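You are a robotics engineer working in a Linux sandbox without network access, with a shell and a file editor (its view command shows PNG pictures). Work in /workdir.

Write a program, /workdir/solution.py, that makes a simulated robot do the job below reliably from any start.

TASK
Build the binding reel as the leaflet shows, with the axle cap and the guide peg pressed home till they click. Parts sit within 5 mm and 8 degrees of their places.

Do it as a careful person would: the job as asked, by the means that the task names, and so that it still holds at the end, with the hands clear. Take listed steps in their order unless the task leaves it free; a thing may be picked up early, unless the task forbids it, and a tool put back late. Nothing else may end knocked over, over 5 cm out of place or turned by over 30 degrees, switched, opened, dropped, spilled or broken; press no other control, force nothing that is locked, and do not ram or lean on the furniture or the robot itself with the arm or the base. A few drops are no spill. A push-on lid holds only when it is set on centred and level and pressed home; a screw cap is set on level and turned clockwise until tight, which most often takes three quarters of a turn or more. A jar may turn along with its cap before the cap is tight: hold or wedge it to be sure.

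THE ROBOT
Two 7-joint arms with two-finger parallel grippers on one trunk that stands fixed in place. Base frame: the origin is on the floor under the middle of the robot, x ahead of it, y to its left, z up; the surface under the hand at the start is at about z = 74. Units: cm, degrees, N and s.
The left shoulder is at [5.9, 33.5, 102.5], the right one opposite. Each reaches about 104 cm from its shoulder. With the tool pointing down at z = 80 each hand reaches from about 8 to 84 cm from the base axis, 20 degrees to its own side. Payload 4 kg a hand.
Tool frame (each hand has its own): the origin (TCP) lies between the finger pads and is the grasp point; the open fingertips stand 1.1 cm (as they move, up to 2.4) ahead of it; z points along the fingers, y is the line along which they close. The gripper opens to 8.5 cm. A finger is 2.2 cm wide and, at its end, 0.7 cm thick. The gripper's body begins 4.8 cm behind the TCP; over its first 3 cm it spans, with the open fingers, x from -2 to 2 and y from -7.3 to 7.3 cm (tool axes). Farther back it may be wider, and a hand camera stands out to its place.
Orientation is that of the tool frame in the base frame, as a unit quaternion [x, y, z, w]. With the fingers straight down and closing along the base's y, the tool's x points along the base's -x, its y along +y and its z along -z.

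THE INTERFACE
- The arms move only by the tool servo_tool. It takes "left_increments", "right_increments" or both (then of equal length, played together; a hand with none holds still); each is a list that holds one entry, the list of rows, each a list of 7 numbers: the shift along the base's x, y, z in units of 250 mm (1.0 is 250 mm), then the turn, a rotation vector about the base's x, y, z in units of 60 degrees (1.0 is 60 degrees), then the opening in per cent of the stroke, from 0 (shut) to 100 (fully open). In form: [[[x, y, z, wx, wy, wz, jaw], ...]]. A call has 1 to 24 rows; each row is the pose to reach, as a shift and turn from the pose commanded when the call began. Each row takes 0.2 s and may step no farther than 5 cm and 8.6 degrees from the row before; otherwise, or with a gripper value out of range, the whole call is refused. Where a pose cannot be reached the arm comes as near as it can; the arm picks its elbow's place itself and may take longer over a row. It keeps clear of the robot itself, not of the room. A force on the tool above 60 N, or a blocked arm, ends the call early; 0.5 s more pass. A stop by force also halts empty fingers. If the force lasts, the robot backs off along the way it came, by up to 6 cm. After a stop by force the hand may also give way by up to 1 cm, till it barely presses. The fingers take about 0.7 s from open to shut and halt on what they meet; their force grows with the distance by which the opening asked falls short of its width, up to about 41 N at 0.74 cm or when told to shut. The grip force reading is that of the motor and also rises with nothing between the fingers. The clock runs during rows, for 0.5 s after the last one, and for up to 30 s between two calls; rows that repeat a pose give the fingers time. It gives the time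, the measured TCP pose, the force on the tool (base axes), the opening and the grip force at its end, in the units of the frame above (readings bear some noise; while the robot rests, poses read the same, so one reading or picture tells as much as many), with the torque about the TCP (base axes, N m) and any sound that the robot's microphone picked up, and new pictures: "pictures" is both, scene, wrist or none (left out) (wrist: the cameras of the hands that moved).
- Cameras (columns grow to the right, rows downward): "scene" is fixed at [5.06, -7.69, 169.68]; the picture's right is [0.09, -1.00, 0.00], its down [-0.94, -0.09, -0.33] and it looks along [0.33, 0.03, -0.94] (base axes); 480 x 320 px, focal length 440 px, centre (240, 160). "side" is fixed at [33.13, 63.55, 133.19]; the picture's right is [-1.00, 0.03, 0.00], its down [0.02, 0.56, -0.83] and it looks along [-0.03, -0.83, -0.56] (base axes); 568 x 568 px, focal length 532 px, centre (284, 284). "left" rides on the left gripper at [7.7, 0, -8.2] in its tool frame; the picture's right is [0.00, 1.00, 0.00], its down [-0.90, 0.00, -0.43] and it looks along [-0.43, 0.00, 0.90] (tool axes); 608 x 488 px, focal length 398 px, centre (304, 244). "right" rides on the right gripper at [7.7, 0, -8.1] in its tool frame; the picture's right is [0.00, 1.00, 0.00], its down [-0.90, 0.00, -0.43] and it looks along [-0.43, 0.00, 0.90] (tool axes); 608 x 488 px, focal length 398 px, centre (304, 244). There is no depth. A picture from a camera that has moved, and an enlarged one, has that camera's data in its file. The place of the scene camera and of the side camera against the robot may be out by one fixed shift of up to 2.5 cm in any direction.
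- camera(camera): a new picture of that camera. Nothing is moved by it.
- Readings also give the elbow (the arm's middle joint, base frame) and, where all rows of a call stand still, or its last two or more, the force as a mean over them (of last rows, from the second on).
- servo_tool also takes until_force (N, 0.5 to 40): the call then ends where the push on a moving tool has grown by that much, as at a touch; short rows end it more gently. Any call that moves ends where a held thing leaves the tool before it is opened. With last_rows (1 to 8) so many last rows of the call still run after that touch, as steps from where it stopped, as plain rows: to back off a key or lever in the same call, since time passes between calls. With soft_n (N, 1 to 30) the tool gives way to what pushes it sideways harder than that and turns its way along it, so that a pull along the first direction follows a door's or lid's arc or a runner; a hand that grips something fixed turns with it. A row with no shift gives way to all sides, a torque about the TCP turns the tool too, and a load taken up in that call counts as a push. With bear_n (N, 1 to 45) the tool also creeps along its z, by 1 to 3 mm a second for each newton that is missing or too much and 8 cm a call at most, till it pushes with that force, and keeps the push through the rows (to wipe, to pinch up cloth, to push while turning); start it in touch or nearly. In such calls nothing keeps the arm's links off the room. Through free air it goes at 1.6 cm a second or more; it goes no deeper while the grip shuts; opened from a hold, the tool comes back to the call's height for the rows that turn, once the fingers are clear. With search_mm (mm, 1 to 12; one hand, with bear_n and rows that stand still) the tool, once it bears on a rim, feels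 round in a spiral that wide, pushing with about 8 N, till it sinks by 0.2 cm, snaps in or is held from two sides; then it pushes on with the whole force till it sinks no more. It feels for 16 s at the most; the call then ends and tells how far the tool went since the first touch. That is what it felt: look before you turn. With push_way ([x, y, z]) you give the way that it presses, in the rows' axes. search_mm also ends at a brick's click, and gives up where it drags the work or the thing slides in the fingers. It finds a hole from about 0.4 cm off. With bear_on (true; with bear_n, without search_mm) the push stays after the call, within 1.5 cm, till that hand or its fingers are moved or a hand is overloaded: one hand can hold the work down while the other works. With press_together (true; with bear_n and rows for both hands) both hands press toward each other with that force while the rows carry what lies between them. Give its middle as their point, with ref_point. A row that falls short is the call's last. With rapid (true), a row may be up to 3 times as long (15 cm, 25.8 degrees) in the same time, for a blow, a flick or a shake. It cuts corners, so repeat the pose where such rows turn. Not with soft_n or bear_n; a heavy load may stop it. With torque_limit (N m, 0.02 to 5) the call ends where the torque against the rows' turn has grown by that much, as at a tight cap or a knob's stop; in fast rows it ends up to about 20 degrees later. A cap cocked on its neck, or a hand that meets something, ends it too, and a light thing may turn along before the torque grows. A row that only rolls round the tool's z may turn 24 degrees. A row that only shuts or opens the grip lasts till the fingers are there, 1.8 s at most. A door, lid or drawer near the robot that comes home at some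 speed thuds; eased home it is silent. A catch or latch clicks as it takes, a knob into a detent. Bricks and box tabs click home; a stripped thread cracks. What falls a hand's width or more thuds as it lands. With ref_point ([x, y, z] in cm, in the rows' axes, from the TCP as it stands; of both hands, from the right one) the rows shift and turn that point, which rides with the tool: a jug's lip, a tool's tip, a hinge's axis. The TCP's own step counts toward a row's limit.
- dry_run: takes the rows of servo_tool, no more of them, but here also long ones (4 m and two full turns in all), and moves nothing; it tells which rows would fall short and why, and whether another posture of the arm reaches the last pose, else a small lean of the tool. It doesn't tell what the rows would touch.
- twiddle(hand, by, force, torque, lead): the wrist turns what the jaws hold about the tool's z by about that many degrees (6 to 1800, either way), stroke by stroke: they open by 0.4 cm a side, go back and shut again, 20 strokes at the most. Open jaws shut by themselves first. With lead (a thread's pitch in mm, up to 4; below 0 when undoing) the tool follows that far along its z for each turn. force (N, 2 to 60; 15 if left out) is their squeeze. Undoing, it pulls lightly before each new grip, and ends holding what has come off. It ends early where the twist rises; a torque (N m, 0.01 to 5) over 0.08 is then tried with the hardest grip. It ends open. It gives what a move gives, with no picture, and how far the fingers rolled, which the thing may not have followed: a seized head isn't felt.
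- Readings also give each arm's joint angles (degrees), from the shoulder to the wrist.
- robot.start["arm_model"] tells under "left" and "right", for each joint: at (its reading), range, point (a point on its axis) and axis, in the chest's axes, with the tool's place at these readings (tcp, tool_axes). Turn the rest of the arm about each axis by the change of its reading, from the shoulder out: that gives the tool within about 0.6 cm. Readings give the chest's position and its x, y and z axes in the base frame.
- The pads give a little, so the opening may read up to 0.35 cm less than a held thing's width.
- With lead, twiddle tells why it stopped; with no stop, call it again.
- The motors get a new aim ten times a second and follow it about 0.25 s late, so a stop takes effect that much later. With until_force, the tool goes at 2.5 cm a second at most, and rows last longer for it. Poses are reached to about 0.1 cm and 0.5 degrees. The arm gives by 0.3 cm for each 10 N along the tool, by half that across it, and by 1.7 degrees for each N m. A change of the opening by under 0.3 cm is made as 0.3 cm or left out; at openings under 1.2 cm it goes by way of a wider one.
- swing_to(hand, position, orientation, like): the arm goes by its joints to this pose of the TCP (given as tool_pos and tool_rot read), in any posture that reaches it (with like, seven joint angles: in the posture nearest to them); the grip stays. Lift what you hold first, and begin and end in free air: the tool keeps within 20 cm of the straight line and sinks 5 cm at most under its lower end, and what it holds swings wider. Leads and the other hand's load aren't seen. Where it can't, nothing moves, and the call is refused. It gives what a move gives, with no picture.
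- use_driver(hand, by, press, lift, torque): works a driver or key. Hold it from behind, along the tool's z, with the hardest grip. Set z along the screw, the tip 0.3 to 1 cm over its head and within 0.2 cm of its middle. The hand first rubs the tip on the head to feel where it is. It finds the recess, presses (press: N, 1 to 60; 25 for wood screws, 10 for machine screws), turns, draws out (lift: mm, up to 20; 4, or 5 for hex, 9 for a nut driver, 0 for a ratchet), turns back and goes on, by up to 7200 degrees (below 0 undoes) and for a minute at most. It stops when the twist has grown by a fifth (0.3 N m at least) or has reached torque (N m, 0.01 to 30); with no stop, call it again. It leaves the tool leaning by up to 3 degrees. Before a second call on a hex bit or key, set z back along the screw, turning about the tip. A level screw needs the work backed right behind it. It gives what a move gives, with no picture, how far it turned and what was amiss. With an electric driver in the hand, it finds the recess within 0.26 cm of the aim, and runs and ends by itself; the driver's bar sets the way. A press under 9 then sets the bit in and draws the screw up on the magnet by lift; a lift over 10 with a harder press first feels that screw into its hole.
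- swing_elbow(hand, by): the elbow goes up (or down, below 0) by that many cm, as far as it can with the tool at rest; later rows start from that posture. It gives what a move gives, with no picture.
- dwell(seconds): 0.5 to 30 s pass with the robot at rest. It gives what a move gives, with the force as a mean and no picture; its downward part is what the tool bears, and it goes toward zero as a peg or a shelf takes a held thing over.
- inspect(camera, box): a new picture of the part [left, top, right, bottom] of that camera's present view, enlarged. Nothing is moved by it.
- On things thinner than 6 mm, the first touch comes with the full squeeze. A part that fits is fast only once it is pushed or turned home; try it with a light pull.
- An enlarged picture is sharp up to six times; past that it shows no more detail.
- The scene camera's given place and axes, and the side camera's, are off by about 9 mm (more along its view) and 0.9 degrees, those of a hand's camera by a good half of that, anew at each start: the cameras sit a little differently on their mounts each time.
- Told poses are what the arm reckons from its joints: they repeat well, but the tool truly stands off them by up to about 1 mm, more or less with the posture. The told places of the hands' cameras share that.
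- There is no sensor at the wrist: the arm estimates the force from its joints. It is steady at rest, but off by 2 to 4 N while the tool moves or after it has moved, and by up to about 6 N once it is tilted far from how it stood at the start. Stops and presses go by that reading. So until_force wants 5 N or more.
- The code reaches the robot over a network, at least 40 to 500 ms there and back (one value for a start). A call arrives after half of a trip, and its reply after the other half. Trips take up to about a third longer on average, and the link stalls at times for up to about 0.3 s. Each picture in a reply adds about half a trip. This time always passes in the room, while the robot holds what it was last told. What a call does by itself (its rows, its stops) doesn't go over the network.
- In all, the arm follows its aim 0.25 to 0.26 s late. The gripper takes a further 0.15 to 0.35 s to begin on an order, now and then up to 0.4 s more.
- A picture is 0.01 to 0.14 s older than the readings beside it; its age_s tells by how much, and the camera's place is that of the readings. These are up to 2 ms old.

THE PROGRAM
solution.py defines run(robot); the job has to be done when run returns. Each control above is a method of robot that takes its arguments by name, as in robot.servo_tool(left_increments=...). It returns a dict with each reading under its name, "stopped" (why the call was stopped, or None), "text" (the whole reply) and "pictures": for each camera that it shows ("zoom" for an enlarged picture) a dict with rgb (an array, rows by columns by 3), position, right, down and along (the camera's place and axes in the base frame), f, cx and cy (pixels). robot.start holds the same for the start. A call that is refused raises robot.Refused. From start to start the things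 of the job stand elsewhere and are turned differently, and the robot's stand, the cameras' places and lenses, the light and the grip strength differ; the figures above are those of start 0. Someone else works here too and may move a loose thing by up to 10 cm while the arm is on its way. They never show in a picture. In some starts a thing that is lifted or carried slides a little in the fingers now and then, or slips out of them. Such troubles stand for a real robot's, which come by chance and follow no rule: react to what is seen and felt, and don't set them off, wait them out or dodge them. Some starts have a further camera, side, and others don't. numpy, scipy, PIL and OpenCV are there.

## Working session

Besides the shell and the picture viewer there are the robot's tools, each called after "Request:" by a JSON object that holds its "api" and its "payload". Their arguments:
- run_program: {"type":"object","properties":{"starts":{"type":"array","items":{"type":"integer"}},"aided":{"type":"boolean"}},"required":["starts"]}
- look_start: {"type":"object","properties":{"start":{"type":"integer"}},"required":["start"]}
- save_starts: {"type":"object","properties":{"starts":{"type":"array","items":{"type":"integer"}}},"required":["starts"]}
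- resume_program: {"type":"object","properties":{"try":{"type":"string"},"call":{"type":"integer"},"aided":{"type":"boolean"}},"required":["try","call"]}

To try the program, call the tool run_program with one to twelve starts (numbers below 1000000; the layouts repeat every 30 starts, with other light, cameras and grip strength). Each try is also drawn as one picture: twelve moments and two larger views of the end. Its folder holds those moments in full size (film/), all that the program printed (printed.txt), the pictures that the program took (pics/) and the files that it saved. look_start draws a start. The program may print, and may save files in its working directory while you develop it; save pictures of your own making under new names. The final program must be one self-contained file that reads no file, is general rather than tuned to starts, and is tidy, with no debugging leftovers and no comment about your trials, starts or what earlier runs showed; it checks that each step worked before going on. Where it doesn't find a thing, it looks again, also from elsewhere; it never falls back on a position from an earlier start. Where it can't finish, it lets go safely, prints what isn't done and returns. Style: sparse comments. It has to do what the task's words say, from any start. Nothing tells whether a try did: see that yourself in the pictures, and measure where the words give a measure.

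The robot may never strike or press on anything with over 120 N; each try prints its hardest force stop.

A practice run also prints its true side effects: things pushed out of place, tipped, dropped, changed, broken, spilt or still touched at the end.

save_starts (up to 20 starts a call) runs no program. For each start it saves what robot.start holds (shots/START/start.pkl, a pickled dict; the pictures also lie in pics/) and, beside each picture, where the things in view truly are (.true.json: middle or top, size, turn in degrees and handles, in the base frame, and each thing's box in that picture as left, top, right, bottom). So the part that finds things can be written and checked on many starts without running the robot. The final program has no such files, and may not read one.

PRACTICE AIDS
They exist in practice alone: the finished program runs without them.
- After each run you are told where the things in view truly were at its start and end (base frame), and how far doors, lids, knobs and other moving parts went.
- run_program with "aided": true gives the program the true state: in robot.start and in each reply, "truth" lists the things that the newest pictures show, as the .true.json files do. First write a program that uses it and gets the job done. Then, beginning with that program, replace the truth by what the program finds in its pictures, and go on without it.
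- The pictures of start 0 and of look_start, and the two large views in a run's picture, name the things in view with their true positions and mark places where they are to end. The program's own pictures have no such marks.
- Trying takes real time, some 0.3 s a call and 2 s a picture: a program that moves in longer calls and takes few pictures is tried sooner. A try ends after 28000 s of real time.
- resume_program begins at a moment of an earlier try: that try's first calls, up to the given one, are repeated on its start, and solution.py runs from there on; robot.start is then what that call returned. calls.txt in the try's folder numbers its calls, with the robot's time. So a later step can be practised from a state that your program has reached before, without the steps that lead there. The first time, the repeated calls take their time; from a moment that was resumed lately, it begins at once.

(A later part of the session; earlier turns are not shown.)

```bash
cd /workdir && cat src/d_bench.py && cat /tmp/p.py
```

```text
# ---------------------------------------------------------------- the bench

TABLE = 74
HIGH = TABLE + 30
GOOD = .6
LEVEL = np.array([1, 1, 0, 0, 0, 4])

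# How the kit is packed: each holder's place on the board and the parts in it.
PACKING = {
    'upright holder': ((22, 8.5, 0), [('upright', pose((x, 0, .4))) for x in (-2.8, 2.8)]),
    'axle rest': ((19, -7.5, 0), [('axle', pose((-6.85, 0, 6.14)))]),
    'disc holder': ((-21, 8.5, 0), [('disc', pose((x, 0, 4.87))) for x in (2, -2)]),
    'roll rest': ((-20, -7.5, 0), [('roll', pose((-4, 0, 3.55))), ('cap', pose((4, 0, 1.97)))]),
    'peg holder': ((-4, -9.5, 0), [('peg', pose((0, 0, .6)) @ STAND_UP)]),
}
WORK_PLACE = pose((1, 5, 0))

# How far a part may shift and turn where it sits.
PLAY = {'upright': (.03, .02, .06, .2, 1, .4), 'axle': (.25, .03, .03, 4, .4, .4), 'disc': (.2, .03, .05, 0, 2, 2),
        'roll': (.2, .05, .1, 0, 1.5, 1.5), 'cap': (.2, .03, .03, 0, 1.5, 1.5), 'peg': (.2, .02, .02, 0, 1, 1)}


class Bench(Arms):
    """Knows what stands on the table, and finds safe ways and good views among it."""

    def __init__(self, robot):
        super().__init__(robot)
        self.board = Body('board', SHAPES['board'], None, pose((47, 0, TABLE + .8), Z * -90))
        self.base = Body('base', SHAPES['base'], self.board, WORK_PLACE)
        self.things, self.room, self.packed = [], [], {}

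    def on(self, stand):
        return [body for body in self.things if body.parent is stand]

    def middle(self, body):
        return put(body.world(self.tools), body.shape.middle)

    def obstacles(self, without=()):
        without = [*without, self.held and self.held.part]
        return [(b.shape, b.world(), 0) for b in self.things + self.room if b not in without]

    def loaded(self, hand, T, margin=0):
        """The hand at a pose, with what it holds."""
        shapes = hand_at(T, self.openings[hand], margin)
        if self.holds(hand):
            shapes.append((self.held.part.shape, self.held.part.world({hand: T}), margin))
        return shapes

    def arm_gap(self, hand, T, other_T):
        """The gap between the two forearms, which must not cross."""
        a, b = (np.linspace(*self.posture(h, tool)[1:], 8) for h, tool in ((hand, T), (OTHER[hand], other_T)))
        return min(norm(a[:, None] - b, axis=2).min() - 15, SIDE[hand] * (b - a)[-1, 1] - 5)

    def ways(self, hand, goal):
        """Ways to the goal, low ones first, each as its poses up, across and down."""
        start = self.tools[hand]
        load = self.held.part if self.holds(hand) else None
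        pivot = put(load.world({hand: np.eye(4)}), load.shape.middle) if load else np.zeros(3)
        a, b = put(start, pivot)[2], put(goal, pivot)[2]
        step = 2 if load else 3.5
        for rise in (0, 1.5, 3, 4.5, 6, 8, 10, 12, 15, 18, 22, 27):
            level = min(a, b) + rise
            A, B = moved(start, Z * max(level - a, 0)), moved(goal, Z * max(level - b, 0))
            up = line(start, A, step) if level > a + .1 else []
            down = line(B, goal, step) if level > b + .1 else []
            yield up, line(A, B, step, 6, pivot), down
            if apart(A, B)[1] > 20:
                turns = [self.tool_at(hand, q) for q in np.linspace(*(self.posture(hand, T)[0] for T in (A, B)), 6)]
                places = np.linspace(put(A, pivot), put(B, pivot), 6)
                corners = [moved(T, place - put(T, pivot)) for T, place in zip(turns, places)]
                yield up, [T for ends in zip(corners, corners[1:]) for T in line(*ends, step, 6, pivot)], down

    def route(self, hand, goal, mind_other=True):
        """A free way to the goal, as its poses up and onward."""
        other = OTHER[hand]
        things = self.obstacles() + (self.loaded(other, self.tools[other], 1.5) if mind_other else [])
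        for up, across, down in self.ways(hand, goal):
            path = up + across + down
            joints = np.array([self.posture(hand, T)[0] for T in [self.tools[hand]] + path])
            if (abs(np.diff(joints, axis=0)).max() < 35 and max(self.strain(hand, T, 3) for T in path) < np.inf
                    and not (mind_other and min(self.arm_gap(hand, T, self.tools[other]) for T in path) < -1)
                    and all(clearance(self.loaded(hand, T), things, 1) > .9 for T in across)
                    and all(clearance(self.loaded(hand, T), things, .3) > .2 for T in down)
                    and all(clearance(hand_at(T, self.openings[hand]), things, .1) > 0 for T in up)
                    and (not mind_other or self.reaches(hand, path))):
                return up, across + down

    def travel(self, hand, goal, once_up=None):
        """Goes to a pose; where the way is barred, an empty hand first makes room or starts afresh."""
        legs = self.route(hand, goal)
        for mover in (OTHER[hand], hand)[::1 if legs or self.route(hand, goal, False) else -1]:
            if not legs and not self.holds(mover):
                self.park(mover)
                legs = self.route(hand, goal)
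        if not legs:
            raise Trouble(f'the {hand} hand has no free way')
        up, onward = legs
        if once_up:
            self.follow(hand, up)
            once_up()
        self.follow(hand, onward if once_up else up + onward)

    def swing(self, hand, goal):
        self.call('swing_to', hand=hand, position=goal[:3, 3].tolist(), like=self.posture(hand, goal)[0].tolist(),
                  orientation=Rotation.from_matrix(goal[:3, :3]).as_quat().tolist())
        if self.stopped:
            raise Trouble(self.stopped)

    def park(self, hand):
        rest = moved(downward(0, 0), (50, self.board.local[1, 3] - SIDE[hand] * 30, HIGH))
        askew = abs(self.joints[hand] - self.posture(hand, self.tools[hand])[0])[:3].max() > 75
        legs = not askew and self.route(hand, rest)
        if legs:
            return self.follow(hand, sum(legs, []))
        self.shift(hand, Z * max(HIGH - 3 - self.tools[hand][2, 3], 0))
        self.swing(hand, rest)

    def vantage(self, hand, point, distance, merit, visits=()):
        """Takes a free hand to the view of most merit that is clear of the other hand's coming poses."""
        other = OTHER[hand]
        visits = [self.tools[other], *visits]
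        blocks = [item for T in visits for item in self.loaded(other, T, 3)] + self.obstacles()
        options = [(self.strain(hand, self.tools[hand], 3) - 2, self.tools[hand])]
        for azimuth, lean, farther in product(range(0, 360, 20), (18, 36, 50, 62), (0, 9)):
            poses = [aimed(point, azimuth, lean, distance + farther, roll) for roll in range(0, 360, 60)]
            options.append(min(((self.strain(hand, T), T) for T in poses), key=lambda option: option[0]))
        options = [(merit(T) - .12 * strain, T) for strain, T in options if strain < 4
                   and min(self.arm_gap(hand, T, visit) for visit in visits) > 0
                   and clearance(self.loaded(hand, T), blocks, 1.6) > 1.5]
        for _, T in sorted(options, key=lambda option: -option[0])[:12]:
            legs = ([], []) if T is self.tools[hand] else self.route(hand, T)
            if legs:
                return self.follow(hand, sum(legs, []))
        raise Trouble(f'the {hand} hand finds no view')

    def regard(self, hand, points, distance, unlike=()):
        """A picture that shows most of the points, from a direction unlike those of other views."""
        centre = points.mean(0)

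        def merit(T):
            view = self.imagine(hand, {**self.tools, hand: T}, self.openings)
            sight = view.world()[:3, 3] - centre
            novelty = min([angle(sight, v.world()[:3, 3] - centre) for v in unlike] + [55]) / 55
            return (3 * view.shows(points, self.things).mean() + novelty - abs(norm(sight) - distance) / 30
                    - .3 * SIDE[hand] * sight[1] / distance)

        self.set_jaw(hand, 0)
        self.vantage(hand, centre, distance, merit)
        return self.look(hand, centre, norm(points - centre, axis=1).max() + 2)

    def overlook(self, points, distance, unlike=()):
        """Two pictures of the points, from both hands if they are free."""
        views = []
        for hand in HANDS:
            views.append(self.regard(OTHER[hand] if self.holds(hand) else hand, points, distance, [*unlike, *views]))
        return views

    def find_board(self, views):
        hunt = Hunt(views, self.board.shape, [])
        rim = np.vstack([np.linspace(a, b, 14) for a, b in ((X + Y, X - Y), (-X + Y, -X - Y), (X + Y, Y - X), (X - Y, -X - Y))])
        inside, outside = (np.vstack([rim * (np.array([31, 15.5, 0]) + s * d) for d in (.7, 2.5)]) for s in (-1, 1))

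        def score(poses):
            return (hunt.votes(put(poses, inside), 0) - hunt.votes(put(poses, outside), 0)).mean(1) / 2

        merit, self.board.local = hunt.on_level(self.board.local, 25, 20, 3, score)[0]
        return merit > .25

    def survey(self):
        """Finds the board and the kit on it, and learns how the hand cameras sit."""
        for hand in HANDS:
            now = self.tools[hand][:3, 3]
            self.jaws[hand] = 0
            self.shift(hand, (min(44 - now[0], 0), 0, max(HIGH + 5 - now[2], 0)), 3.5)
        for ahead, distance in ((53, 50), (60, 52), (46, 50)):
            for hand in sorted(HANDS, key=lambda h: abs(self.tools[h][1, 3])):
                self.swing(hand, aimed((ahead, -SIDE[hand] * 19, TABLE), 0, 0, distance))
            views = [self.look(hand) for hand in HANDS]
            if self.find_board(views):
                break
        else:
            raise Trouble('the board is not to be seen')
        for view in views:
            seen = view.chroma(view.smooth(1.2))[view.mask([(self.board.shape, self.board.local)])]
            blue = seen[(abs(seen - COLOURS[BLUE, :2]) < .13).all(1)]
            if len(blue) > 500:
                view.lens.cast = np.median(blue, axis=0) - COLOURS[BLUE, :2]
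        self.find_board(views)
        self.things = [self.board, self.base]
        self.room = [Body(name, SHAPES[name], self.board, np.eye(4)) for name in ('table', 'leaflet')]
        self.wall = self.board.local[1, 3] - 44
        for name, (place, parts) in PACKING.items():
            holder = Body(name, SHAPES[name], self.board, pose(place))
            self.things += [holder] + [Body(kind, SHAPES[kind], holder, local) for kind, local in parts]
        self.packed = {body: (body.parent, body.local) for body in self.things}
        mounts = {lens: .5 for lens in self.lenses.values()}
        Fit(views, self.things, {self.board: (.7, .7, 0, 0, 0, 1), **mounts}, self.things[2:]).run((.25, .12))
        for stand in self.on(self.board):
            if stand is self.base or not self.refit(stand, views, .4):
                self.hunt_stand(stand, views)
        for hand in HANDS:
            for azimuth, lean, distance in ((0, 15, 36), (80, 30, 32), (-80, 15, 28)):
                spot = np.maximum(put(self.board.local, (SIDE[hand] * 11, -1, 0)), (45, -99, 0))
                self.travel(hand, aimed(spot, SIDE[hand] * -azimuth, lean, distance))
                views.append(self.look(hand))
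            self.park(hand)
        stands = {stand: LEVEL * (.6 if stand is self.base else .25) for stand in self.on(self.board)}
        Fit(views, self.things, {**mounts, self.board: (.3, .3, 0, 0, 0, .5), **stands}, self.things).run((.2, .1))
        self.face_base(views)
        Fit(views, self.things, {**mounts, self.board: (.2, .2, 0, 0, 0, .3), **stands}, self.things).run((.05,))

    def face_base(self, views):
        """Tells the base's two ends apart by its slots."""
        fits, local = [], self.base.local
        for turn in (0, 180):
            self.base.local = local @ spin(Z, turn)
            fits.append(Fit(views, self.things, {self.base: LEVEL * .3}).run())
        max(fits, key=lambda fit: fit.score).apply()

    def refit(self, stand, views, slack=.25):
        """Fits a thing that stands on the board, with its parts; tells whether it was there."""
        local, parts = stand.local, self.on(stand)
        fit = best_fit(views, self.things, {stand: LEVEL * slack}, parts)
        there = np.average(list(fit.quality.values()), weights=np.array(list(fit.extent.values())) + 1e-6) > GOOD
        stand.local = stand.local if there else local
        return there

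    def hunt_stand(self, stand, views):
        """Looks for a holder or the base round the place where it was thought to be."""
        group = [stand] + self.on(stand)
        whole = Shape([(put(inv(stand.world()) @ b.world(), points), colour)
                       for b in group for points, colour in b.shape.solids], pitch=99)
        known = [b for b in self.things[1:] if b not in group]
        local, fits = stand.local, []
        for _, T in Hunt(views, whole, known, self.board).on_level(stand.world(), 14, 180, 3):
            stand.rest_on(self.board, T)
            fits.append(Fit(views, self.things, {stand: LEVEL * .6}, group).run((.2, .1)))
        max(fits, key=lambda fit: fit.score).apply()
        if stand is self.base:
            self.face_base(views)
        if self.refit(stand, views):
            return True
        stand.local = local
        return False
import re
def sub(f,a,b,n=1):
    s=open(f).read(); assert s.count(a)>=1,(f,a); assert n==0 or s.count(a)==n,(f,a,s.count(a)); open(f,'w').write(s.replace(a,b))
```

```bash
cd /workdir && cat src/e_grip.py
```

```text
# ---------------------------------------------------------------- gripping

# short: how far from home the part has to be let go; creep: a last shift before the fingers shut.
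Grip = namedtuple('Grip', 'cost tool point width spare short creep')
Plan = namedtuple('Plan', 'hand grip before after')
Held = namedtuple('Held', 'hand part frame grip origin')


def fan(point, width, closing, leans, depths, cost=0., spare=1.5, short=0., rolls=(0,), creep=None):
    """Grips from above, leaning about the closing line, whose fingertips reach `depth` past the point."""
    grips = []
    for lean, (rank, depth), sign, roll in product(leans, enumerate(depths), (1, -1), rolls):
        pointing, T = put(spin(closing, lean), -Z), np.eye(4)
        T[:3] = np.c_[np.cross(sign * closing, pointing), sign * closing, pointing,
                      point + pointing * (depth - finger_reach(width))]
        grips.append(Grip(cost + .5 * rank, spin(X, roll) @ T, finger_reach(width) - depth, width, spare, short, creep))
    return grips


SWEEP = (0, 15, -15, 30, -30, 45, -45, 60, -60, 75, -75, 90, -90)
SLANTS = (60, -60, 90, -90)
ROLLS = [spin(X, a) for a in range(0, 360, 15)]
HALF_TURN = [np.eye(4), spin(Z, 180)]
EITHER_WAY = [flip @ roll for flip in HALF_TURN for roll in ROLLS]

# The usual grips come first; the dearer ones serve for parts that have fallen.
GRIPS = {
    'upright': (fan((0, 0, 8.4), 5, Y, SWEEP, (1, .45, .15, -.2)) + fan((0, 0, 9), 1.17, X, SWEEP, (1,), 1.5)
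                + fan((0, 0, 5.5), 5, Y, SLANTS, (.45, .15, -.2), 2, 1) + fan((0, 0, 2), 5, Y, (90, -90), (.45,), 4, 1)
                + fan((0, 0, 5.5), 1.17, X, SLANTS, (0,), 3, .8)),
    'axle': (fan((13.95, 0, 0), 2.1, Y, (15,), (1.4,), short=.45, spare=1.2)
             + [grip for x, cost in ((11.3, 3), (8.8, 4), (5, 6), (2, 6)) for grip in
                fan((x, 0, 0), 1, Y, (0,), (.7, .35), cost, short=14.2 - x, spare=1.2, rolls=range(0, 360, 15))]),
    'disc': (fan((0, 0, 3.9), .64, X, (0,), (.8, .4))
             + fan((-.02, 0, -3.3), 8.3, Y, (-75,), (0,), 3, .2, creep=(.2, 0, .8))
             + fan((-.21, 0, -3.4), 8.3, Y, (-60,), (0,), 3, .2, creep=(.2, 0, .8))),
    'roll': fan((0, 0, 0), 5.5, Y, SWEEP, (1.2, .7), spare=2) + fan((0, 0, 2), 3.2, X, (0,), (.6,), 4),
    'cap': (fan((-.3, 0, 0), 2.36, Y, SWEEP[1:], (.7, .5, .3)) + fan((0, 0, 0), 2, X, (0,), (.7,), 4, spare=1)
            + [grip for x in (-.8, .8) for grip in fan((x, 0, 0), 2.36, Y, (0, 15, -15), (.7, .5), 4, spare=1)]),
    'peg': fan((-6.4, 0, 0), 1.8, Y, SWEEP[::2], (1.3, .6, .2)) + fan((-3.8, 0, 0), 1.3, Y, SWEEP[::2], (.5, .2), 3, .8),
    'base': fan((4.75, 0, 2.4), 4.22, X, (0,), (.4,), spare=.55),
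}

# way: how the part goes in; stages: (distance short of home to aim at, distance to go in to).
Kind = namedtuple('Kind', 'hand way stages fine home same seats')
KINDS = {
    'upright': Kind('right', -Z, [(2.25, 0)], .04, .15, HALF_TURN, HALF_TURN),
    'axle': Kind('right', -X, [(12.95, 11.4), (7.5, 5.8), (None, 0)], .05, .3,
                 [spin(X, a) for a in (0, 8, -8, 16, -16)], ROLLS),
    'disc': Kind('left', X, [(.35, 0)], .05, .4, EITHER_WAY, ROLLS),
    'roll': Kind('left', X, [(.35, 0)], .1, .4, EITHER_WAY, ROLLS),
    'cap': Kind('left', X, [(.3, 1)], .04, .2, ROLLS, ROLLS),
    'peg': Kind('left', X, [(1.65, .6)], .04, .2, ROLLS, ROLLS),
    'base': Kind('right', -Z, [], 0, 0, [np.eye(4)], [np.eye(4)]),
}
IN_HAND = np.array([.35, .04, .35, .6, 4, .6])
LOOSE = np.array([1, 1, 1, 12, 12, 12])

# The ways in which each part lies at rest.
LYING = {'upright': [spin(Y, 90), spin(X, 90)], 'axle': [spin(X, 90), spin(X, -90)], 'disc': [spin(Y, 90)],
         'roll': [pose(), spin(Y, 90)], 'cap': [pose(), spin(Y, 90), spin(Y, -90)], 'peg': [pose()]}


def grid(*ranges):
    return np.stack(np.meshgrid(*(np.arange(*r) for r in ranges)), -1).reshape(-1, 3)


class Handler(Bench):
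    """Takes parts up, sets them down, and finds them again when they are lost."""

    def __init__(self, robot):
        super().__init__(robot)
        self.setbacks = 0

    def carrying(self, goal):
        """The tool pose that brings the held part to a goal."""
        return goal @ inv(self.held.part.world({self.held.hand: np.eye(4)}))

    def plan(self, part, start, goals, strokes, hands=HANDS):
        """The best hand and grip to take a part from a start to one of the goals."""
        kind, things, options = KINDS[part.name], self.obstacles([part]), []
        for hand, grip in product(hands, [grip for grip in GRIPS[part.name] if grip.short < 6 or not strokes]):
            ends = []
            for poses in ([start @ same for same in kind.same], goals):
                tools = [(k, P, P @ grip.tool) for k, P in enumerate(poses)]
                tools = [(self.strain(hand, T), k, P, T) for k, P, T in tools if T[2, 2] < -.2]
                ends.append(sorted([end for end in tools if end[0] < 5], key=lambda end: end[0])[:7])
            for take, give in product(*ends):
                twist = abs(self.posture(hand, take[3])[0] - self.posture(hand, give[3])[0]).max()
                cost = grip.cost + take[0] + give[0] + twist / 150 + 1.5 * (hand != kind.hand)
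                cost += RNG.random() * .4 * self.setbacks
                options.append((cost, hand, grip, take, give))
        gaps = {}

        def gap(grip, end, strokes):
            _, _, P, T = end
            key = (T.tobytes(), len(strokes))
            if key not in gaps:
                wide, gaps[key] = grip.width + grip.spare, .6
                trials = [(moved(T, -P[:3, :3] @ kind.way * (d + grip.short * (d == 0))), grip.width) for d in strokes]
                T = trials[0][0] if trials else T
                trials += [(T, grip.width), (T, wide), (T @ pose(-Z * 3), wide), (T @ pose(-Z * 8), wide)]
                for tool, opening in trials:
                    if gaps[key] > .08:
                        gaps[key] = clearance(hand_at(tool, opening), things, gaps[key])
            return gaps[key]

        best = (np.inf, None)
        for cost, hand, grip, take, give in sorted(options, key=lambda option: option[0]):
            if cost > best[0]:
                break
            if gap(grip, take, ()) > .08 and gap(grip, give, strokes) > .08:
                cost += 1.2 - gap(grip, take, ()) / 2 - 1.5 * gap(grip, give, strokes)
                best = min(best, (cost, Plan(hand, grip, take[1], give[1])), key=lambda option: option[0])
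        return best[1]

    def take(self, part, plan):
        """Has a last look at the part from just above, and grips it."""
        hand, grip, kind = plan.hand, plan.grip, KINDS[part.name]
        stand = part if part is self.base else part.parent
        self.set_jaw(hand, grip.width + grip.spare)
        tool = kind.same[plan.before] @ grip.tool
        aim = part.world() @ tool
        self.travel(hand, aim @ pose(-Z * 9))
        view = self.look(hand, self.middle(part), part.shape.radius + 4)
        if not self.refit(stand, [view]) or not self.confirm(part, [view]):
            raise Trouble(f'the {part.name} is not where it was')
        goal = part.world() @ tool
        if apart(aim, goal)[0] > 1.5 or apart(aim, goal)[1] > 8:
            raise Trouble(f'the {part.name} has moved')
        self.move(hand, goal @ pose(-Z * 6), 3)
        if not self.move(hand, goal @ pose(-Z * .1), .5, until_force=9):
            if apart(self.tools[hand], goal)[0] > .4:
                self.draw_back(hand, grip)
                raise Trouble(f'something is in the way at the {part.name}')
            goal = goal @ pose(-Z * .35)
        self.settle(hand, goal, np.zeros(3), goal[:3, 2], .07)
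        frame, origin = Body('grip', None, hand, pose(Z * grip.point)), part.world() @ kind.same[plan.before]
        if grip.creep:
            self.shift(hand, origin[:3, :3] @ grip.creep, .15)
        self.set_jaw(hand, grip.width - 1.3)
        if not -.45 < self.openings[hand] - grip.width < .25:
            self.draw_back(hand, grip)
            raise Trouble(f'the {part.name} was not gripped')
        part.parent, part.local = frame, inv(frame.world(self.tools)) @ origin
        self.held = Held(hand, part, frame, grip, origin)

    def confirm(self, part, views):
        if part is self.base:
            return True
        fit = Fit(views, self.things, {part: PLAY[part.name]}, [part.parent][:bool(part.parent.shape)]).run()
        return fit.quality[part] > GOOD - .1

    def grip_is_good(self):
        """Tells by the hand's own camera whether the held part has come along."""
        hand, part, frame, _, origin = self.held
        views, gripped = [self.look(hand, self.middle(part), part.shape.radius + 3)], frame.local
        along = best_fit(views, self.things, {frame: IN_HAND * 1.5}, [part]).quality[part]
        behind = Body(part.name, part.shape, None, origin)
        others = [body for body in self.things if body is not part]
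        stayed = Fit(views, others + [behind], {behind: LOOSE * .1}).run().quality[behind]
        if along > GOOD - .15 and (along > stayed - .1 or apart(part.world(self.tools), origin)[0] < 1.5):
            return True
        frame.local = gripped
        return False

    def carry(self, goal):
        """Takes the held part to a pose; before it goes sideways, makes sure that it was lifted."""
        def check():
            if not self.grip_is_good():
                raise Trouble(f'the {self.held.part.name} has slid in the fingers')

        self.travel(self.held.hand, self.carrying(goal), check)

    def draw_back(self, hand, grip):
        self.set_jaw(hand, grip.width + grip.spare)
        self.shift(hand, -self.tools[hand][:3, 2] * 7)

    def release(self):
        held, self.held = self.held, None
        self.lay(held.part, held.part.world(self.tools))
        self.draw_back(held.hand, held.grip)

    def lower(self, depth):
        self.shift(self.held.hand, -Z * depth, .2, until_force=7)
        self.release()

    def set_down(self, goal):
        self.carry(moved(goal, Z * 1.2))
        self.lower(1.3)

    def put_back(self):
        """Sets the held part down where it was taken; with no way there, right below the hand."""
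        hand, part, goal = self.held.hand, self.held.part, self.carrying(self.held.origin)
        if norm((goal - self.tools[hand])[:2, 3]) > 1:
            try:
                self.travel(hand, moved(goal, Z * 4))
            except Trouble:
                if self.emptied():
                    return self.release()
                return self.lower(max(put(part.world(self.tools), part.shape.corners)[:, 2].min() - TABLE, 0))
        self.lower(max(self.tools[hand][2, 3] - goal[2, 3], 0))

    def lay(self, part, T):
        """Notes a part as lying loose."""
        T = inv(self.board.local) @ T
        if part is self.base:
            part.parent, part.local = self.board, pose((*T[:2, 3], 0), Z * yaw_of(T))
        else:
            part.rest_on(Body('spot', None, self.board, pose(put(T, part.shape.middle))), self.board.local @ T)

    def free_poses(self, part):
        """Poses in which the part may be laid on the barest patch of the board."""
        things, poses = self.obstacles([part, self.board, self.room[0]]), []
        for lying, azimuth in product(LYING[part.name], range(0, 360, 45)):
            T = spin(Z, azimuth) @ lying @ pose(-part.shape.middle)
            T = moved(T, -Z * put(T, part.shape.corners)[:, 2].min())
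            spots = [self.board.local @ moved(T, spot) for spot in grid((-10, 14, 2), (-12, -3, 2), (0, 1))]
            gaps = [clearance([(part.shape, P, 0)], things, 4) for P in spots]
            poses += [spots[np.argmax(gaps)]] if max(gaps) > .8 else []
        return poses

    def nudge(self, part):
        """Drags a part out of a tight corner, under the shut fingertips."""
        P, things, free = part.world(), self.obstacles([part]), self.free_poses(part)
        skin = put(P, part.shape.skin)
        crest = RNG.permutation(skin[skin[:, 2] > skin[:, 2].max() - .15])[:8]
        touches = [(hand, moved(downward(azimuth, lean), point) @ pose(-Z * finger_reach(0)))
                   for hand, point, azimuth, lean in product(HANDS, crest, range(0, 360, 30), (0, 20, 40))]
        touches.sort(key=lambda touch: self.strain(*touch) + norm(touch[1][:2, 3] - self.middle(part)[:2]) / 4)
        touches = [(hand, T) for hand, T in touches if self.strain(hand, T) < 4
                   and min(clearance(hand_at(T @ pose(-Z * d), 0), things, .3) for d in (.3, 3, 7)) > .15]
        ways = [put(spin(Z, heading), X) for heading in RNG.permutation(range(0, 360, 30))]
        ways = [way for way in ways if all(clearance([(part.shape, moved(P, way * d + Z * .4), 0)], things, .1) > -.1
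                                           for d in (1, 2, 3, 4))]
        ways.sort(key=lambda way: not self.plan(part, moved(P, way * 4), free, ()))
        for way, (hand, T) in product(ways, touches):
            if min(clearance(hand_at(moved(T, way * d + Z * .3), 0), things, .3) for d in (1.5, 3, 4.5)) > .15:
                self.set_jaw(hand, 0)
                self.travel(hand, T @ pose(-Z * 7))
                self.move(hand, moved(T, Z * 1.2))
                self.shift(hand, -Z * 1.6, .15, until_force=6)
                self.servo({hand: line(self.tools[hand], moved(self.tools[hand], way * 4.5), .25)},
                           bear_n=7, push_way=[0, 0, -1])
                self.shift(hand, Z * .5 - T[:3, 2] * 7)
                return

    def trace(self, part, views, guesses):
        """The guess that fits the pictures best, also when turned end for end, and how well it fits."""
        others, fits = [body for body in self.things if body is not part], []

        def attempt(T, slack, grains):
            spot = Body('spot', None, None, pose(put(T, part.shape.middle)))
            body = Body(part.name, part.shape, spot, inv(spot.local) @ T)
            fit = Fit(views, others + [body], {spot: LOOSE * slack}, [body]).run(grains)
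            fits.append((fit.score, fit.quality[body] * min(fit.extent[body] / part.shape.radius / 3, 1), body.world()))
            return max(fits, key=lambda item: item[0])

        for guess in guesses:
            _, _, best = attempt(guess, .6, (.2, .1, .05))
        middle = pose(part.shape.middle)
        for axis in (X, Y, Z):
            attempt(best @ middle @ spin(axis, 180) @ inv(middle), .3, (.12, .05))
        _, _, best = max(fits, key=lambda item: item[0])
        return attempt(best, .2, (.08,))[1:]

    def sightings(self, part, views, cells):
        known = [body for body in self.things[1:] if body is not part]
        hunt = Hunt(views, part.shape, known, self.board)
        return [T for _, T in hunt.anywhere(cells, LYING[part.name], self.board.local[2, 3], 5)]

    def find(self, part, views, guesses):
        """Looks for a part all over, round the place where it was lost, and off to both sides."""
        lost = part.world()
        x, y, _ = put(inv(self.board.local), self.middle(part))
        for x, y, dx, dy in ((-4, 0, 46, 26), (x, y, 12, 12), (-28, 0, 22, 26), (24, 0, 18, 26)):
            cells = put(self.board.local, grid((x - dx, x + dx, .7), (y - dy, y + dy, .7), (-.3, 4.5, 1)))
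            views = views or self.overlook(RNG.choice(cells, 50), 20 + dy * .8)
            self.lay(part, self.trace(part, views, guesses + self.sightings(part, views, cells))[1])
            if self.pinpoint(part):
                return
            views = None
        self.lay(part, lost)
        raise Trouble(f'the {part.name} is not to be found')

    def pinpoint(self, part):
        """Looks closely at a loose part; tells whether it is really there."""
        rough, views = part.world(), []
        near = self.middle(part) + grid((-9, 9, .5), (-9, 9, .5), (-3, 3, .6))
        for _ in range(2):
            views += self.overlook(put(rough, part.shape.skin[::6]), 28, views)
            quality, T = self.trace(part, views, [rough] + self.sightings(part, views, near))
            if quality > GOOD + .05 * (part.name != 'axle'):
                lowest = put(T, part.shape.corners)[:, 2].min() - self.board.local[2, 3]
                hover = [lowest - floor for floor in (-.8, 0, 2.6) if -.25 < lowest - floor < .4]
                self.lay(part, moved(T, -Z * sum(hover)))
                return True
        return False
```

```bash
cd /workdir && cat src/c_arm.py; cat solution.py; cat dev/stub.py; cat dev/mockall.sh
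```

```text
# ---------------------------------------------------------------- the arms

HANDS = ('left', 'right')
OTHER = {'left': 'right', 'right': 'left'}
SIDE = {'left': -1, 'right': 1}


class Trouble(Exception):
    """A step has gone wrong."""


def moved(T, by):
    T = T.copy()
    T[:3, 3] += by
    return T


def apart(A, B):
    return norm(A[:3, 3] - B[:3, 3]), norm(turn_of(A @ inv(B)))


def between(A, B, share):
    return moved(pose(turn=turn_of(B @ inv(A)) * share) @ moved(A, -A[:3, 3]), (A + (B - A) * share)[:3, 3])


def likewise(T, A, B):
    """T shifted and turned as much as B is from A."""
    return moved(pose(turn=turn_of(B @ inv(A))) @ moved(T, -T[:3, 3]), (T + B - A)[:3, 3])


def line(A, B, step, turn=7, pivot=(0, 0, 0)):
    """Poses after A up to B, on which the pivot (a point of the tool) goes straight."""
    a, b, swing = put(A, pivot), put(B, pivot), turn_of(B @ inv(A))
    length = norm(b - a) + np.radians(norm(swing)) * norm(pivot)
    count = int(max(length / step, norm(swing) / turn)) + 1
    turned = [(t, pose(turn=swing * t) @ A) for t in np.arange(1, count + 1) / count]
    return [moved(T, a + t * (b - a) - put(T, pivot)) for t, T in turned]


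def downward(azimuth, lean):
    """A tool leaning toward the azimuth, with its camera on that side."""
    return spin(Z, azimuth) @ spin(Y, lean) @ spin(X, 180)


def aimed(point, azimuth, lean, distance, roll=0):
    """The tool pose whose camera sees the point from that direction, clear of its own fingers."""
    sight = moved(downward(azimuth, lean), point) @ pose(-Z * distance, Z * roll)
    return sight @ spin(Y, 15.5) @ pose(-CAMERA[:3, 3])


def hand_at(T, opening, margin=0):
    return [(fingers(round(opening, 1)), T, margin), (WRIST, T, margin)]


def clearance(mine, others, limit=2):
    """The least gap between two lists of (shape, pose, margin), up to a limit."""
    for shape, A, _ in mine:
        for other, B, margin in others:
            rel = inv(B) @ A
            if norm(put(rel, shape.middle) - other.middle) < shape.radius + other.radius + limit + margin:
                gap = other.gap(put(rel, shape.skin), limit + margin)
                limit = shape.gap(put(inv(rel), other.skin), gap) - margin
                if limit < -.3:
                    return limit
    return limit


class Arms:
    """Moves the hands, takes pictures and keeps the latest readings."""

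    def __init__(self, robot):
        self.robot, self.clicked, self.held, self.wall = robot, False, None, -np.inf
        self.lenses, self.limbs = {hand: Lens() for hand in HANDS}, {}
        self.read(robot.start)
        self.jaws = dict(self.openings)
        for hand in HANDS:
            model = robot.start['arm_model'][hand]
            points = np.array([model['point'][k] for k in (1, 3, 5)] + [model['tcp']])
            self.limbs[hand] = points[0] + robot.start['chest position'], norm(np.diff(points, axis=0), axis=1)

    def read(self, reply):
        self.openings, self.forces, self.joints, self.elbows, places, turns = (
            {hand: np.array(reply[f'{hand}_{key}'])[()] for hand in HANDS}
            for key in ('opening', 'wrist_force', 'joint angles', 'elbow', 'tool_pos', 'tool_rot'))
        self.tools = {h: pose(places[h], Rotation.from_quat(turns[h]).as_rotvec(degrees=True)) for h in HANDS}
        self.stopped = reply['stopped'] or ''
        self.clicked |= any(word in str(reply.get('heard')) for word in ('snap', 'click'))

    def call(self, name, **arguments):
        try:
            self.read(getattr(self.robot, name)(**arguments))
        except self.robot.Refused as refusal:
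            raise Trouble(f'{name} was refused: {refusal}')
        if self.held and ('left the tool' in self.stopped or self.emptied()):
            raise Trouble(f'the {self.held.part.name} slipped from the fingers')

    def holds(self, hand):
        return bool(self.held) and self.held.hand == hand

    def emptied(self):
        return self.openings[self.held.hand] < max(self.held.grip.width - .8, .2)

    def rows(self, paths):
        rows = {}
        for hand, path in paths.items():
            now, jaw = self.tools[hand], np.clip(self.jaws[hand] / 8.5 * 100, 0, 100)
            turns = [np.zeros(3)]
            for T in path:
                turn = turn_of(T @ inv(now))
                turns.append(min(turn, turn - 360 * unit(turn), key=lambda way: norm(way - turns[-1])))
            rows[f'{hand}_increments'] = [[np.r_[(T - now)[:3, 3] / 25, turn / 60, jaw].tolist()
                                           for T, turn in zip(path, turns[1:])]]
        return rows

    def servo(self, paths, **options):
        self.call('servo_tool', **self.rows(paths), **options)

    def reaches(self, hand, path):
        try:
            return 'would fall short' not in self.robot.dry_run(**self.rows({hand: path[::-len(path) // 12][::-1]}))['text']
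        except self.robot.Refused:
            return True

    def follow(self, hand, path, **options):
        """Follows a path; gives False if it ended at a touch that was asked for."""
        count = 20 if options else 12
        for first in range(0, len(path), count):
            part = path[first:first + count]
            self.servo({hand: part}, **options)
            if options and self.stopped:
                return False
            distance, turn = apart(self.tools[hand], part[-1])
            if self.stopped or distance > 1 or turn > 3:
                raise Trouble(f'the {hand} hand fell short of its way. {self.stopped}')
            if self.elbows[hand][1] < min(self.wall + 6, self.posture(hand, part[-1])[1][1] - 4) and not options:
                self.call('swing_elbow', hand=hand, by=8)
        return True

    def move(self, hand, goal, step=2, **options):
        return self.follow(hand, line(self.tools[hand], goal, step), **options)

    def shift(self, hand, by, step=2, **options):
        return self.move(hand, moved(self.tools[hand], by), step, **options)

    def settle(self, hand, goal, point, way, within):
        """Moves till a point of the tool is right in line with its place, in spite of the joints' friction."""
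        self.follow(hand, line(self.tools[hand], goal, 1, 4, point))
        for attempt in range(12):
            now = self.tools[hand]
            miss = put(goal, point) - put(now, point)
            if apart(now, goal)[1] > .5 and attempt < 4:
                self.move(hand, goal)
            elif norm(np.cross(miss, way)) > within * (1 + attempt / 12) or abs(miss @ way) > .1:
                self.shift(hand, miss * .7)
            else:
                break

    def set_jaw(self, hand, opening):
        if abs(self.jaws[hand] - opening) > .05:
            self.jaws[hand] = opening
            self.servo({hand: [self.tools[hand]]})

    def posture(self, hand, T):
        """Joint angles, elbow and wrist, with the elbow at its highest."""
        shoulder, (upper, fore, palm) = self.limbs[hand]
        wrist = T[:3, 3] - palm * T[:3, 2]
        reach = wrist - shoulder
        span = norm(reach)
        azimuth = np.arctan2(reach[1], reach[0])
        bend, inner, slope = np.arccos(np.clip([(span ** 2 - upper ** 2 - fore ** 2) / (2 * upper * fore),
                                                (span ** 2 + upper ** 2 - fore ** 2) / (2 * upper * span),
                                                reach[2] / span], -1, 1))
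        lift, out = slope - inner, np.array([np.cos(azimuth), np.sin(azimuth), 0])
        c, s = np.cos(lift + bend), np.sin(lift + bend)
        M = np.array([c * out - s * Z, [-out[1], out[0], 0], s * out + c * Z]) @ T[:3, :3]
        side = SIDE[hand]
        joints = np.degrees([side * azimuth, lift, 0, bend, -side * np.arctan2(M[1, 2], M[0, 2]),
                             np.arccos(np.clip(M[2, 2], -1, 1)), -side * np.arctan2(-M[2, 1], M[2, 0])])
        return joints, shoulder + upper * (np.sin(lift) * out + np.cos(lift) * Z), wrist

    def tool_at(self, hand, joints):
        shoulder, (upper, fore, palm) = self.limbs[hand]
        side = SIDE[hand]
        return (pose(shoulder, Z * side * joints[0]) @ spin(Y, joints[1]) @ spin(Z, -side * joints[2])
                @ pose(Z * upper, Y * joints[3]) @ pose(Z * fore, Z * -side * joints[4]) @ spin(Y, joints[5])
                @ pose(Z * palm, Z * (180 - side * joints[6])))

    def strain(self, hand, T, leeway=0):
        """How awkward a pose is; infinite near the joints' ends, the trunk or the wall at the right."""
        joints, elbow, wrist = self.posture(hand, T)
        lean = angle(T[:3, 2], -Z)
        trunk = min(norm(wrist[:2]), norm(put(T, CAMERA[:3, 3])[:2]) + 2) - 22
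        wall = min(elbow[1] - min(self.wall, -34), wrist[1] - self.wall - 2)
        spare = min(2 * (joints[1] - 11), joints[3] - 22, 2 * (141 - joints[3]), joints[5] - 15, 108 - joints[5],
                    125 - abs(joints[4]), 160 - abs(joints[6]), 78 - lean)
        if spare < -2 * leeway or min(trunk, wall) < -leeway / 2:
            return np.inf
        return (np.maximum([lean / 50, (abs(joints[6]) - 90) / 50, 1 - wall / 8, 1 - trunk / 5, 1 - spare / 20], 0) ** 2).sum()

    def look(self, hand, point=None, size=0):
        """A picture from a hand, enlarged to `size` cm round the point."""
        camera, lens = self.tools[hand] @ CAMERA, self.lenses[hand]
        spot = put(inv(camera @ lens.local), point) if size else -Z
        zoom = min(spot[2] * .6 / size, 5) if size else 0
        if zoom < 1.25:
            reply = self.robot.camera(camera=hand)
        else:
            whole = self.robot.start['pictures'][hand]
            centre = np.array([whole['cx'], whole['cy']])
            half = centre / zoom
            middle = np.clip(centre + whole['f'] * spot[:2] / spot[2], half, 2 * centre - half)
            reply = self.robot.inspect(camera=hand, box=np.r_[middle - half, middle + half].astype(int).tolist())
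        return View(next(iter(reply['pictures'].values())), lens, hand, self.tools, self.openings)

    def imagine(self, hand, tools, openings):
        """The view that a hand would have with the tools at these poses."""
        camera = tools[hand] @ CAMERA
        picture = dict(self.robot.start['pictures'][hand], position=camera[:3, 3],
                       right=camera[:3, 0], down=camera[:3, 1], along=camera[:3, 2])
        return View(picture, self.lenses[hand], hand, tools, openings)
import sys; sys.path.insert(0,'/workdir/dev')
import wrap
from wrap import *
P={8:both(topple({1:(14.5,0,X,90,0),6:(-10.4,2,X,0,0),7:(3,-3.8,X,0,0)}),nudged([1,6,7])),
   9:both(topple({2:(8,-6,X,0,0),3:(-14,-1,Y,25,0),4:(-12,1,X,0,0)}),nudged([2,3,4])),
   10:drops({1:.7,2:.6,5:.5,7:.9}),
   11:drops({0:.9,2:.9,3:.4,4:.8,6:.5}),
   13:drops({1:.3,2:.3,4:.4,5:1,6:.8,7:.5}),
   14:drops({0:.2,2:1,3:.6,4:1,7:.7})}
def run(robot): wrap.main(robot,P[start_number(robot)])
import sys; sys.path.insert(0,'/workdir/dev')
import wrap
def run(robot): wrap.main(robot)
cd /workdir; export OMP_NUM_THREADS=1 OPENBLAS_NUM_THREADS=1; (python3 dev/mock.py $(seq 0 14) > /tmp/a.txt 2>&1 &  sleep 2; python3 dev/mock.py $(seq 15 29) > /tmp/b.txt 2>&1; wait); cat /tmp/a.txt /tmp/b.txt | cut -c1-150 | grep -v "done 8"; grep -h "plan .*->" /tmp/mock?.txt /tmp/mock??.txt | awk '{print $4,$(NF-3),$(NF-2),$(NF-1)}' | sort | uniq -c;  grep -c park /tmp/mock?.txt | tr '\n' ' '
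```

```bash
cd /workdir && ls runs | tail -8; cat dev/tr.sh; grep -n -i "trying\|nudge\|stopped\|clear" runs/039_start13/printed.txt | cut -c1-220 | head -30; cat dev/wrap.py | head -150
```

```text
037_start0
038_start0
039_start10
039_start11
039_start13
039_start14
039_start8
039_start9
#!/bin/bash
# tr.sh run start-pattern [n] : trace without repeated fits
f=$(ls -d /workdir/runs/$1*|head -1)/trace.txt
sed -n "/${2:-mount}/,\$p" $f | grep -v -e " dry: " -e " settle " | awk '{ if ($3 ~ /^fit#/) {last=$0; next} if (last!="") print last; last=""; print }' | sed 's/  */ /g; s/ cpu[0-9.]*//' | cut -c1-${4:-170} | head -${3:-60}
1:Trying again: the upright slipped from the fingers
2:Trying again: something is in the way at the upright
3:Trying again: something is in the way at the upright
4:Trying again: something is in the way at the upright
5:Trying again: the axle slipped from the fingers
6:Trying again: the axle is not where it was
7:Trying again: the axle is not seen where it should be
8:Trying again: the roll slipped from the fingers
9:Trying again: the disc slipped from the fingers
10:Trying again: the cap slipped from the fingers
11:Trying again: the cap is not seen where it should be
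12:Trying again: the peg slipped from the fingers
13:Trying again: the peg lay awkwardly
14:Trying again: the right hand fell short of its way. 
15:Trying again: the left hand fell short of its way. 
16:Trying again: the left hand fell short of its way. 
17:Trying again: the left hand fell short of its way. 
18:Trying again: the left hand fell short of its way. 
19:Trying again: the left hand fell short of its way. 
20:Trying again: the left hand fell short of its way. 
21:Trying again: the left hand fell short of its way. 
22:Trying again: the left hand fell short of its way. 
23:Stopped: the left hand fell short of its way. . Not fitted: peg
24:The hands are not clear: the left hand fell short of its way. 
25:The hands are not clear: the left hand fell short of its way. 
26:The hands are not clear: the left hand fell short of its way. 
"""dev wrapper: logs calls, fits and overlays. Output -> trace.txt, fits/*.jpg, log.pkl"""
import sys,os,time,pickle,traceback,glob
sys.path.insert(0,'/workdir/dev')
import lib
from lib import *
np.set_printoptions(precision=2,suppress=True,linewidth=200)
def six(T): return np.r_[T[:3,3],turn_of(T)]
class Log:
    def __init__(s,robot):
        s._r=robot; s.start=robot.start; s.Refused=robot.Refused; s.n=0; s.t=0; s.truth={}; s.hook=None
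    def __getattr__(s,n):
        def f(**k):
            if s.hook: k=s.hook(n,k) or k
            s.n+=1
            r=getattr(s._r,n)(**k); s.t=r.get('t',s.t); s.last=r
            if n=='dry_run' and 'would fall' in r['text']: say('   dry:',r['text'][:140])
            if r.get('truth'): s.truth=r['truth']
            if r.get('stopped'): say('   stop:',r['stopped'][:110])
            if r.get('heard'): say('   heard:',r['heard'])
            if 'search_mm' in k: say('   search:',r['text'][:200].replace('\n',' | '))
            return r
        return f
F=None; ROB=None; JOB=None; DEPTH=0; NFIT=0
def say(*a):
    print('%4d %6.1f'%(ROB.n,ROB.t),' '*DEPTH,*a,file=F,flush=True)
def overlay(fit):
    ims=[]
    for v in fit.views:
        uv=fit.outline(v,9999)[0]; im=v.rgb.copy()
        for p in uv: cv2.circle(im,tuple((p*16).round().astype(int)),9,(255,0,255),-1,cv2.LINE_AA,4)
        ims.append(cv2.resize(im,(608,488)))
    while len(ims)>2 and len(ims)%4: ims.append(ims[0]*0)
    return np.hstack(ims) if len(ims)<=2 else cv2.resize(np.vstack([np.hstack(ims[i:i+4]) for i in range(0,len(ims),4)]),None,fx=.6,fy=.6,interpolation=cv2.INTER_AREA)
def short(a):
    if isinstance(a,Body): return a.name
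    if isinstance(a,np.ndarray) and a.shape==(4,4):
        L=inv(JOB.board.local)@a; return 'P%s lean%.0f cam%.0f'%(L[:3,3].round(1),angle(a[:3,2],-Z),yaw_of(L))
    if isinstance(a,Plan): return 'plan(%s c%.1f w%.1f)'%(a.hand,a.grip.cost,a.grip.width)
    if isinstance(a,(float,np.floating)): return '%.2f'%a
    if isinstance(a,tuple): return '('+' '.join(map(short,a))+')'
    if isinstance(a,list) or callable(a) or isinstance(a,np.ndarray) and a.size>3: return '.'
    return str(a)
def trace(cls,name,enter=True):
    old=getattr(cls,name)
    def f(self,*a,**k):
        global DEPTH
        t=time.process_time()
        if enter: say(name,*map(short,a))
        DEPTH+=1
        try: r=old(self,*a,**k)
        finally: DEPTH-=1
        if r is not None or not enter: say(name,*(() if enter else map(short,a)),'->',short(r),'cpu%.1f'%(time.process_time()-t))
        return r
    setattr(cls,name,f)
def patch():
    run0=Fit.run
    def frun(self,*a,**k):
        global NFIT
        pre=[f.local for f in self.frames]
        r=run0(self,*a,**k); NFIT+=1
        q=' '.join('%s:%.2f/%.0f'%(b.name[:7],self.quality[b],self.extent[b]) for b in self.shown if self.extent[b]>0)
        mv=' '.join('%s%s'%(getattr(f,'name','lens')[:6],(x*s).round(2)) for f,x,s in zip(self.frames,self.x,self.slack) if not isinstance(f,View) and (abs(x*s)[:3].max()>.12 or abs(x*s)[3:].max()>1.2))
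        say('fit#%d'%NFIT,q,'|',mv)
        cv2.imwrite('fits/%03d.jpg'%NFIT,overlay(self)[...,::-1],[1,88])
        return r
    Fit.run=frun
    for n in ('survey','mount','fetch','take','insert','watch','align','advance','secure','push_home','snap','release','set_base','park','hunt_stand','reach_for','brace','free_hands','find','review','set_down','put_back','carry','nudge','misfits'):
        if hasattr(Job,n): trace(Job,n)
    for n in ('measure','plan','find_board','refit','grip_is_good','trace'): trace(Job,n,False)
    tr0=Job.travel
    def travel(self,hand,goal,*a):
        t=time.process_time(); t0=ROB.t
        try: tr0(self,hand,goal,*a)
        finally: say('travel',hand,short(goal),'j',self.joints[hand].round().astype(int),'elbow y %.0f'%(self.elbows[hand][1]-self.board.local[1,3]),'%.0fs cpu%.1f'%(ROB.t-t0,time.process_time()-t))
    Job.travel=travel
    sv0=Job.servo
    def servo(self,paths,**o):
        sv0(self,paths,**o)
        if sys._getframe(1).f_code.co_name=='snap' or o:
            B=inv(self.base.world(self.tools)) if self.things else np.eye(4)
            say('  servo',o,*['%s %s F%s'%(h[0],put(B,self.tools[h][:3,3]),(B[:3,:3]@self.forces[h]).round(0)) for h in paths])
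    Job.servo=servo
    sj0=Job.set_jaw
    def set_jaw(self,hand,o):
        c=abs(self.jaws[hand]-o)>.05; sj0(self,hand,o)
        if c and self.openings[hand]>o+.3: say('  jaw',hand,'%.2f -> %.2f'%(o,self.openings[hand]))
    Job.set_jaw=set_jaw
    st0=Job.settle
    def settle(self,hand,goal,point,way,within):
        seq=[]; c0=self.call
        def call(n,**k):
            c0(n,**k); now=self.tools[hand]; seq.append('%s/%.1f'%(((put(now,point)-put(goal,point))*100).round().astype(int),apart(now,goal)[1]))
        self.call=call
        try: st0(self,hand,goal,point,way,within)
        finally: del self.call; say('  settle',len(seq),seq[-1:])
    Job.settle=settle
    fo0=Job.follow
    def follow(self,hand,path,**o):
        j0=self.joints[hand]
        try: return fo0(self,hand,path,**o)
        except Trouble:
            if 'fell short' not in str(sys.exc_info()[1]): raise
            say('follow failed: from',j0,'to',short(path[-1]),self.posture(hand,path[-1])[0].round(),'at',short(self.tools[hand]),self.joints[hand],'other',short(self.tools[OTHER[hand]]))
            if os.environ.get('DRY',1):
                k=int(np.argmin([sum(apart(T,self.tools[hand])) for T in path])); rest=path[k:k+12]; now=self.tools[hand]
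                r=ROB.dry_run(**{hand+'_increments':[[np.r_[(T-now)[:3,3]/25,turn_of(T@inv(now))/60,0].tolist() for T in rest]]}); say('dry',{a:b for a,b in r.items() if a!='text'},r['text'][:500])
            raise
    Job.follow=follow
    def keep(self):
        if os.path.isdir('fits'): pickle.dump(({k:v for k,v in self.__dict__.items() if k!='robot'},ROB.start),open('fits/state%d.pkl'%ROB.n,'wb'))
    for n in ('mount','free_hands'):
        def g(self,*a,_f=getattr(Job,n),**k):
            keep(self); return _f(self,*a,**k)
        setattr(Job,n,g)
    fi0=Job.find
    def find(self,part,*a):
        try: fi0(self,part,*a)
        finally:
            T=part.world(); say('found',part.name,self.middle(part).round(2),'x',T[:3,0].round(2),'z',T[:3,2].round(2),'| truth',[(t['centre'],t['yaw'],t['tilt']) for t in (ROB.truth or []) if t['name'].endswith(part.name)])
    Job.find=find
    init0=Job.__init__
    def init(self,robot):
        global JOB
        JOB=self; init0(self,robot)
    Job.__init__=init
    mf=Job.misfits
    def misfits(self):
        r=mf(self); say('misfits',[p.name for p in r],*[p.name[:4]+short(self.offset(p)) for p in self.order]); return r
    Job.misfits=misfits
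    import builtins
    def pr(*a):
        e=sys.exc_info()[1]
        if e is not None and not isinstance(e,Trouble): say('BUG',traceback.format_exc()); builtins.print('BUG',traceback.format_exc()[-300:])
        builtins.print(*a)
    lib.print=pr
    ti=Trouble.__init__
    def tinit(self,*a):
        Exception.__init__(self,*a); say('!!',type(self).__name__,*a)
    Trouble.__init__=tinit
def drops(plan):
    """plan: {index in order: share of the onward way}: the fingers let go there, once"""
    def extra(w):
        tr=Job.travel
        def travel(self,hand,goal,*a):
            k=self.order.index(self.held.part) if a and self.held.part in self.order else None
            if k in plan:
                up,on=self.route(hand,goal) or ([],[]); share=plan.pop(k)
                self.follow(hand,up+on[:int(round(share*len(on)))]); say('INJECT drop',self.held.part.name,short(self.held.part.world(self.tools)))
                ROB.servo_tool(**{hand+'_increments':[[[0]*6+[min(100,(self.held.grip.width+1.2)/.085)]]]})
                self.servo({hand:[self.tools[hand]]})
```

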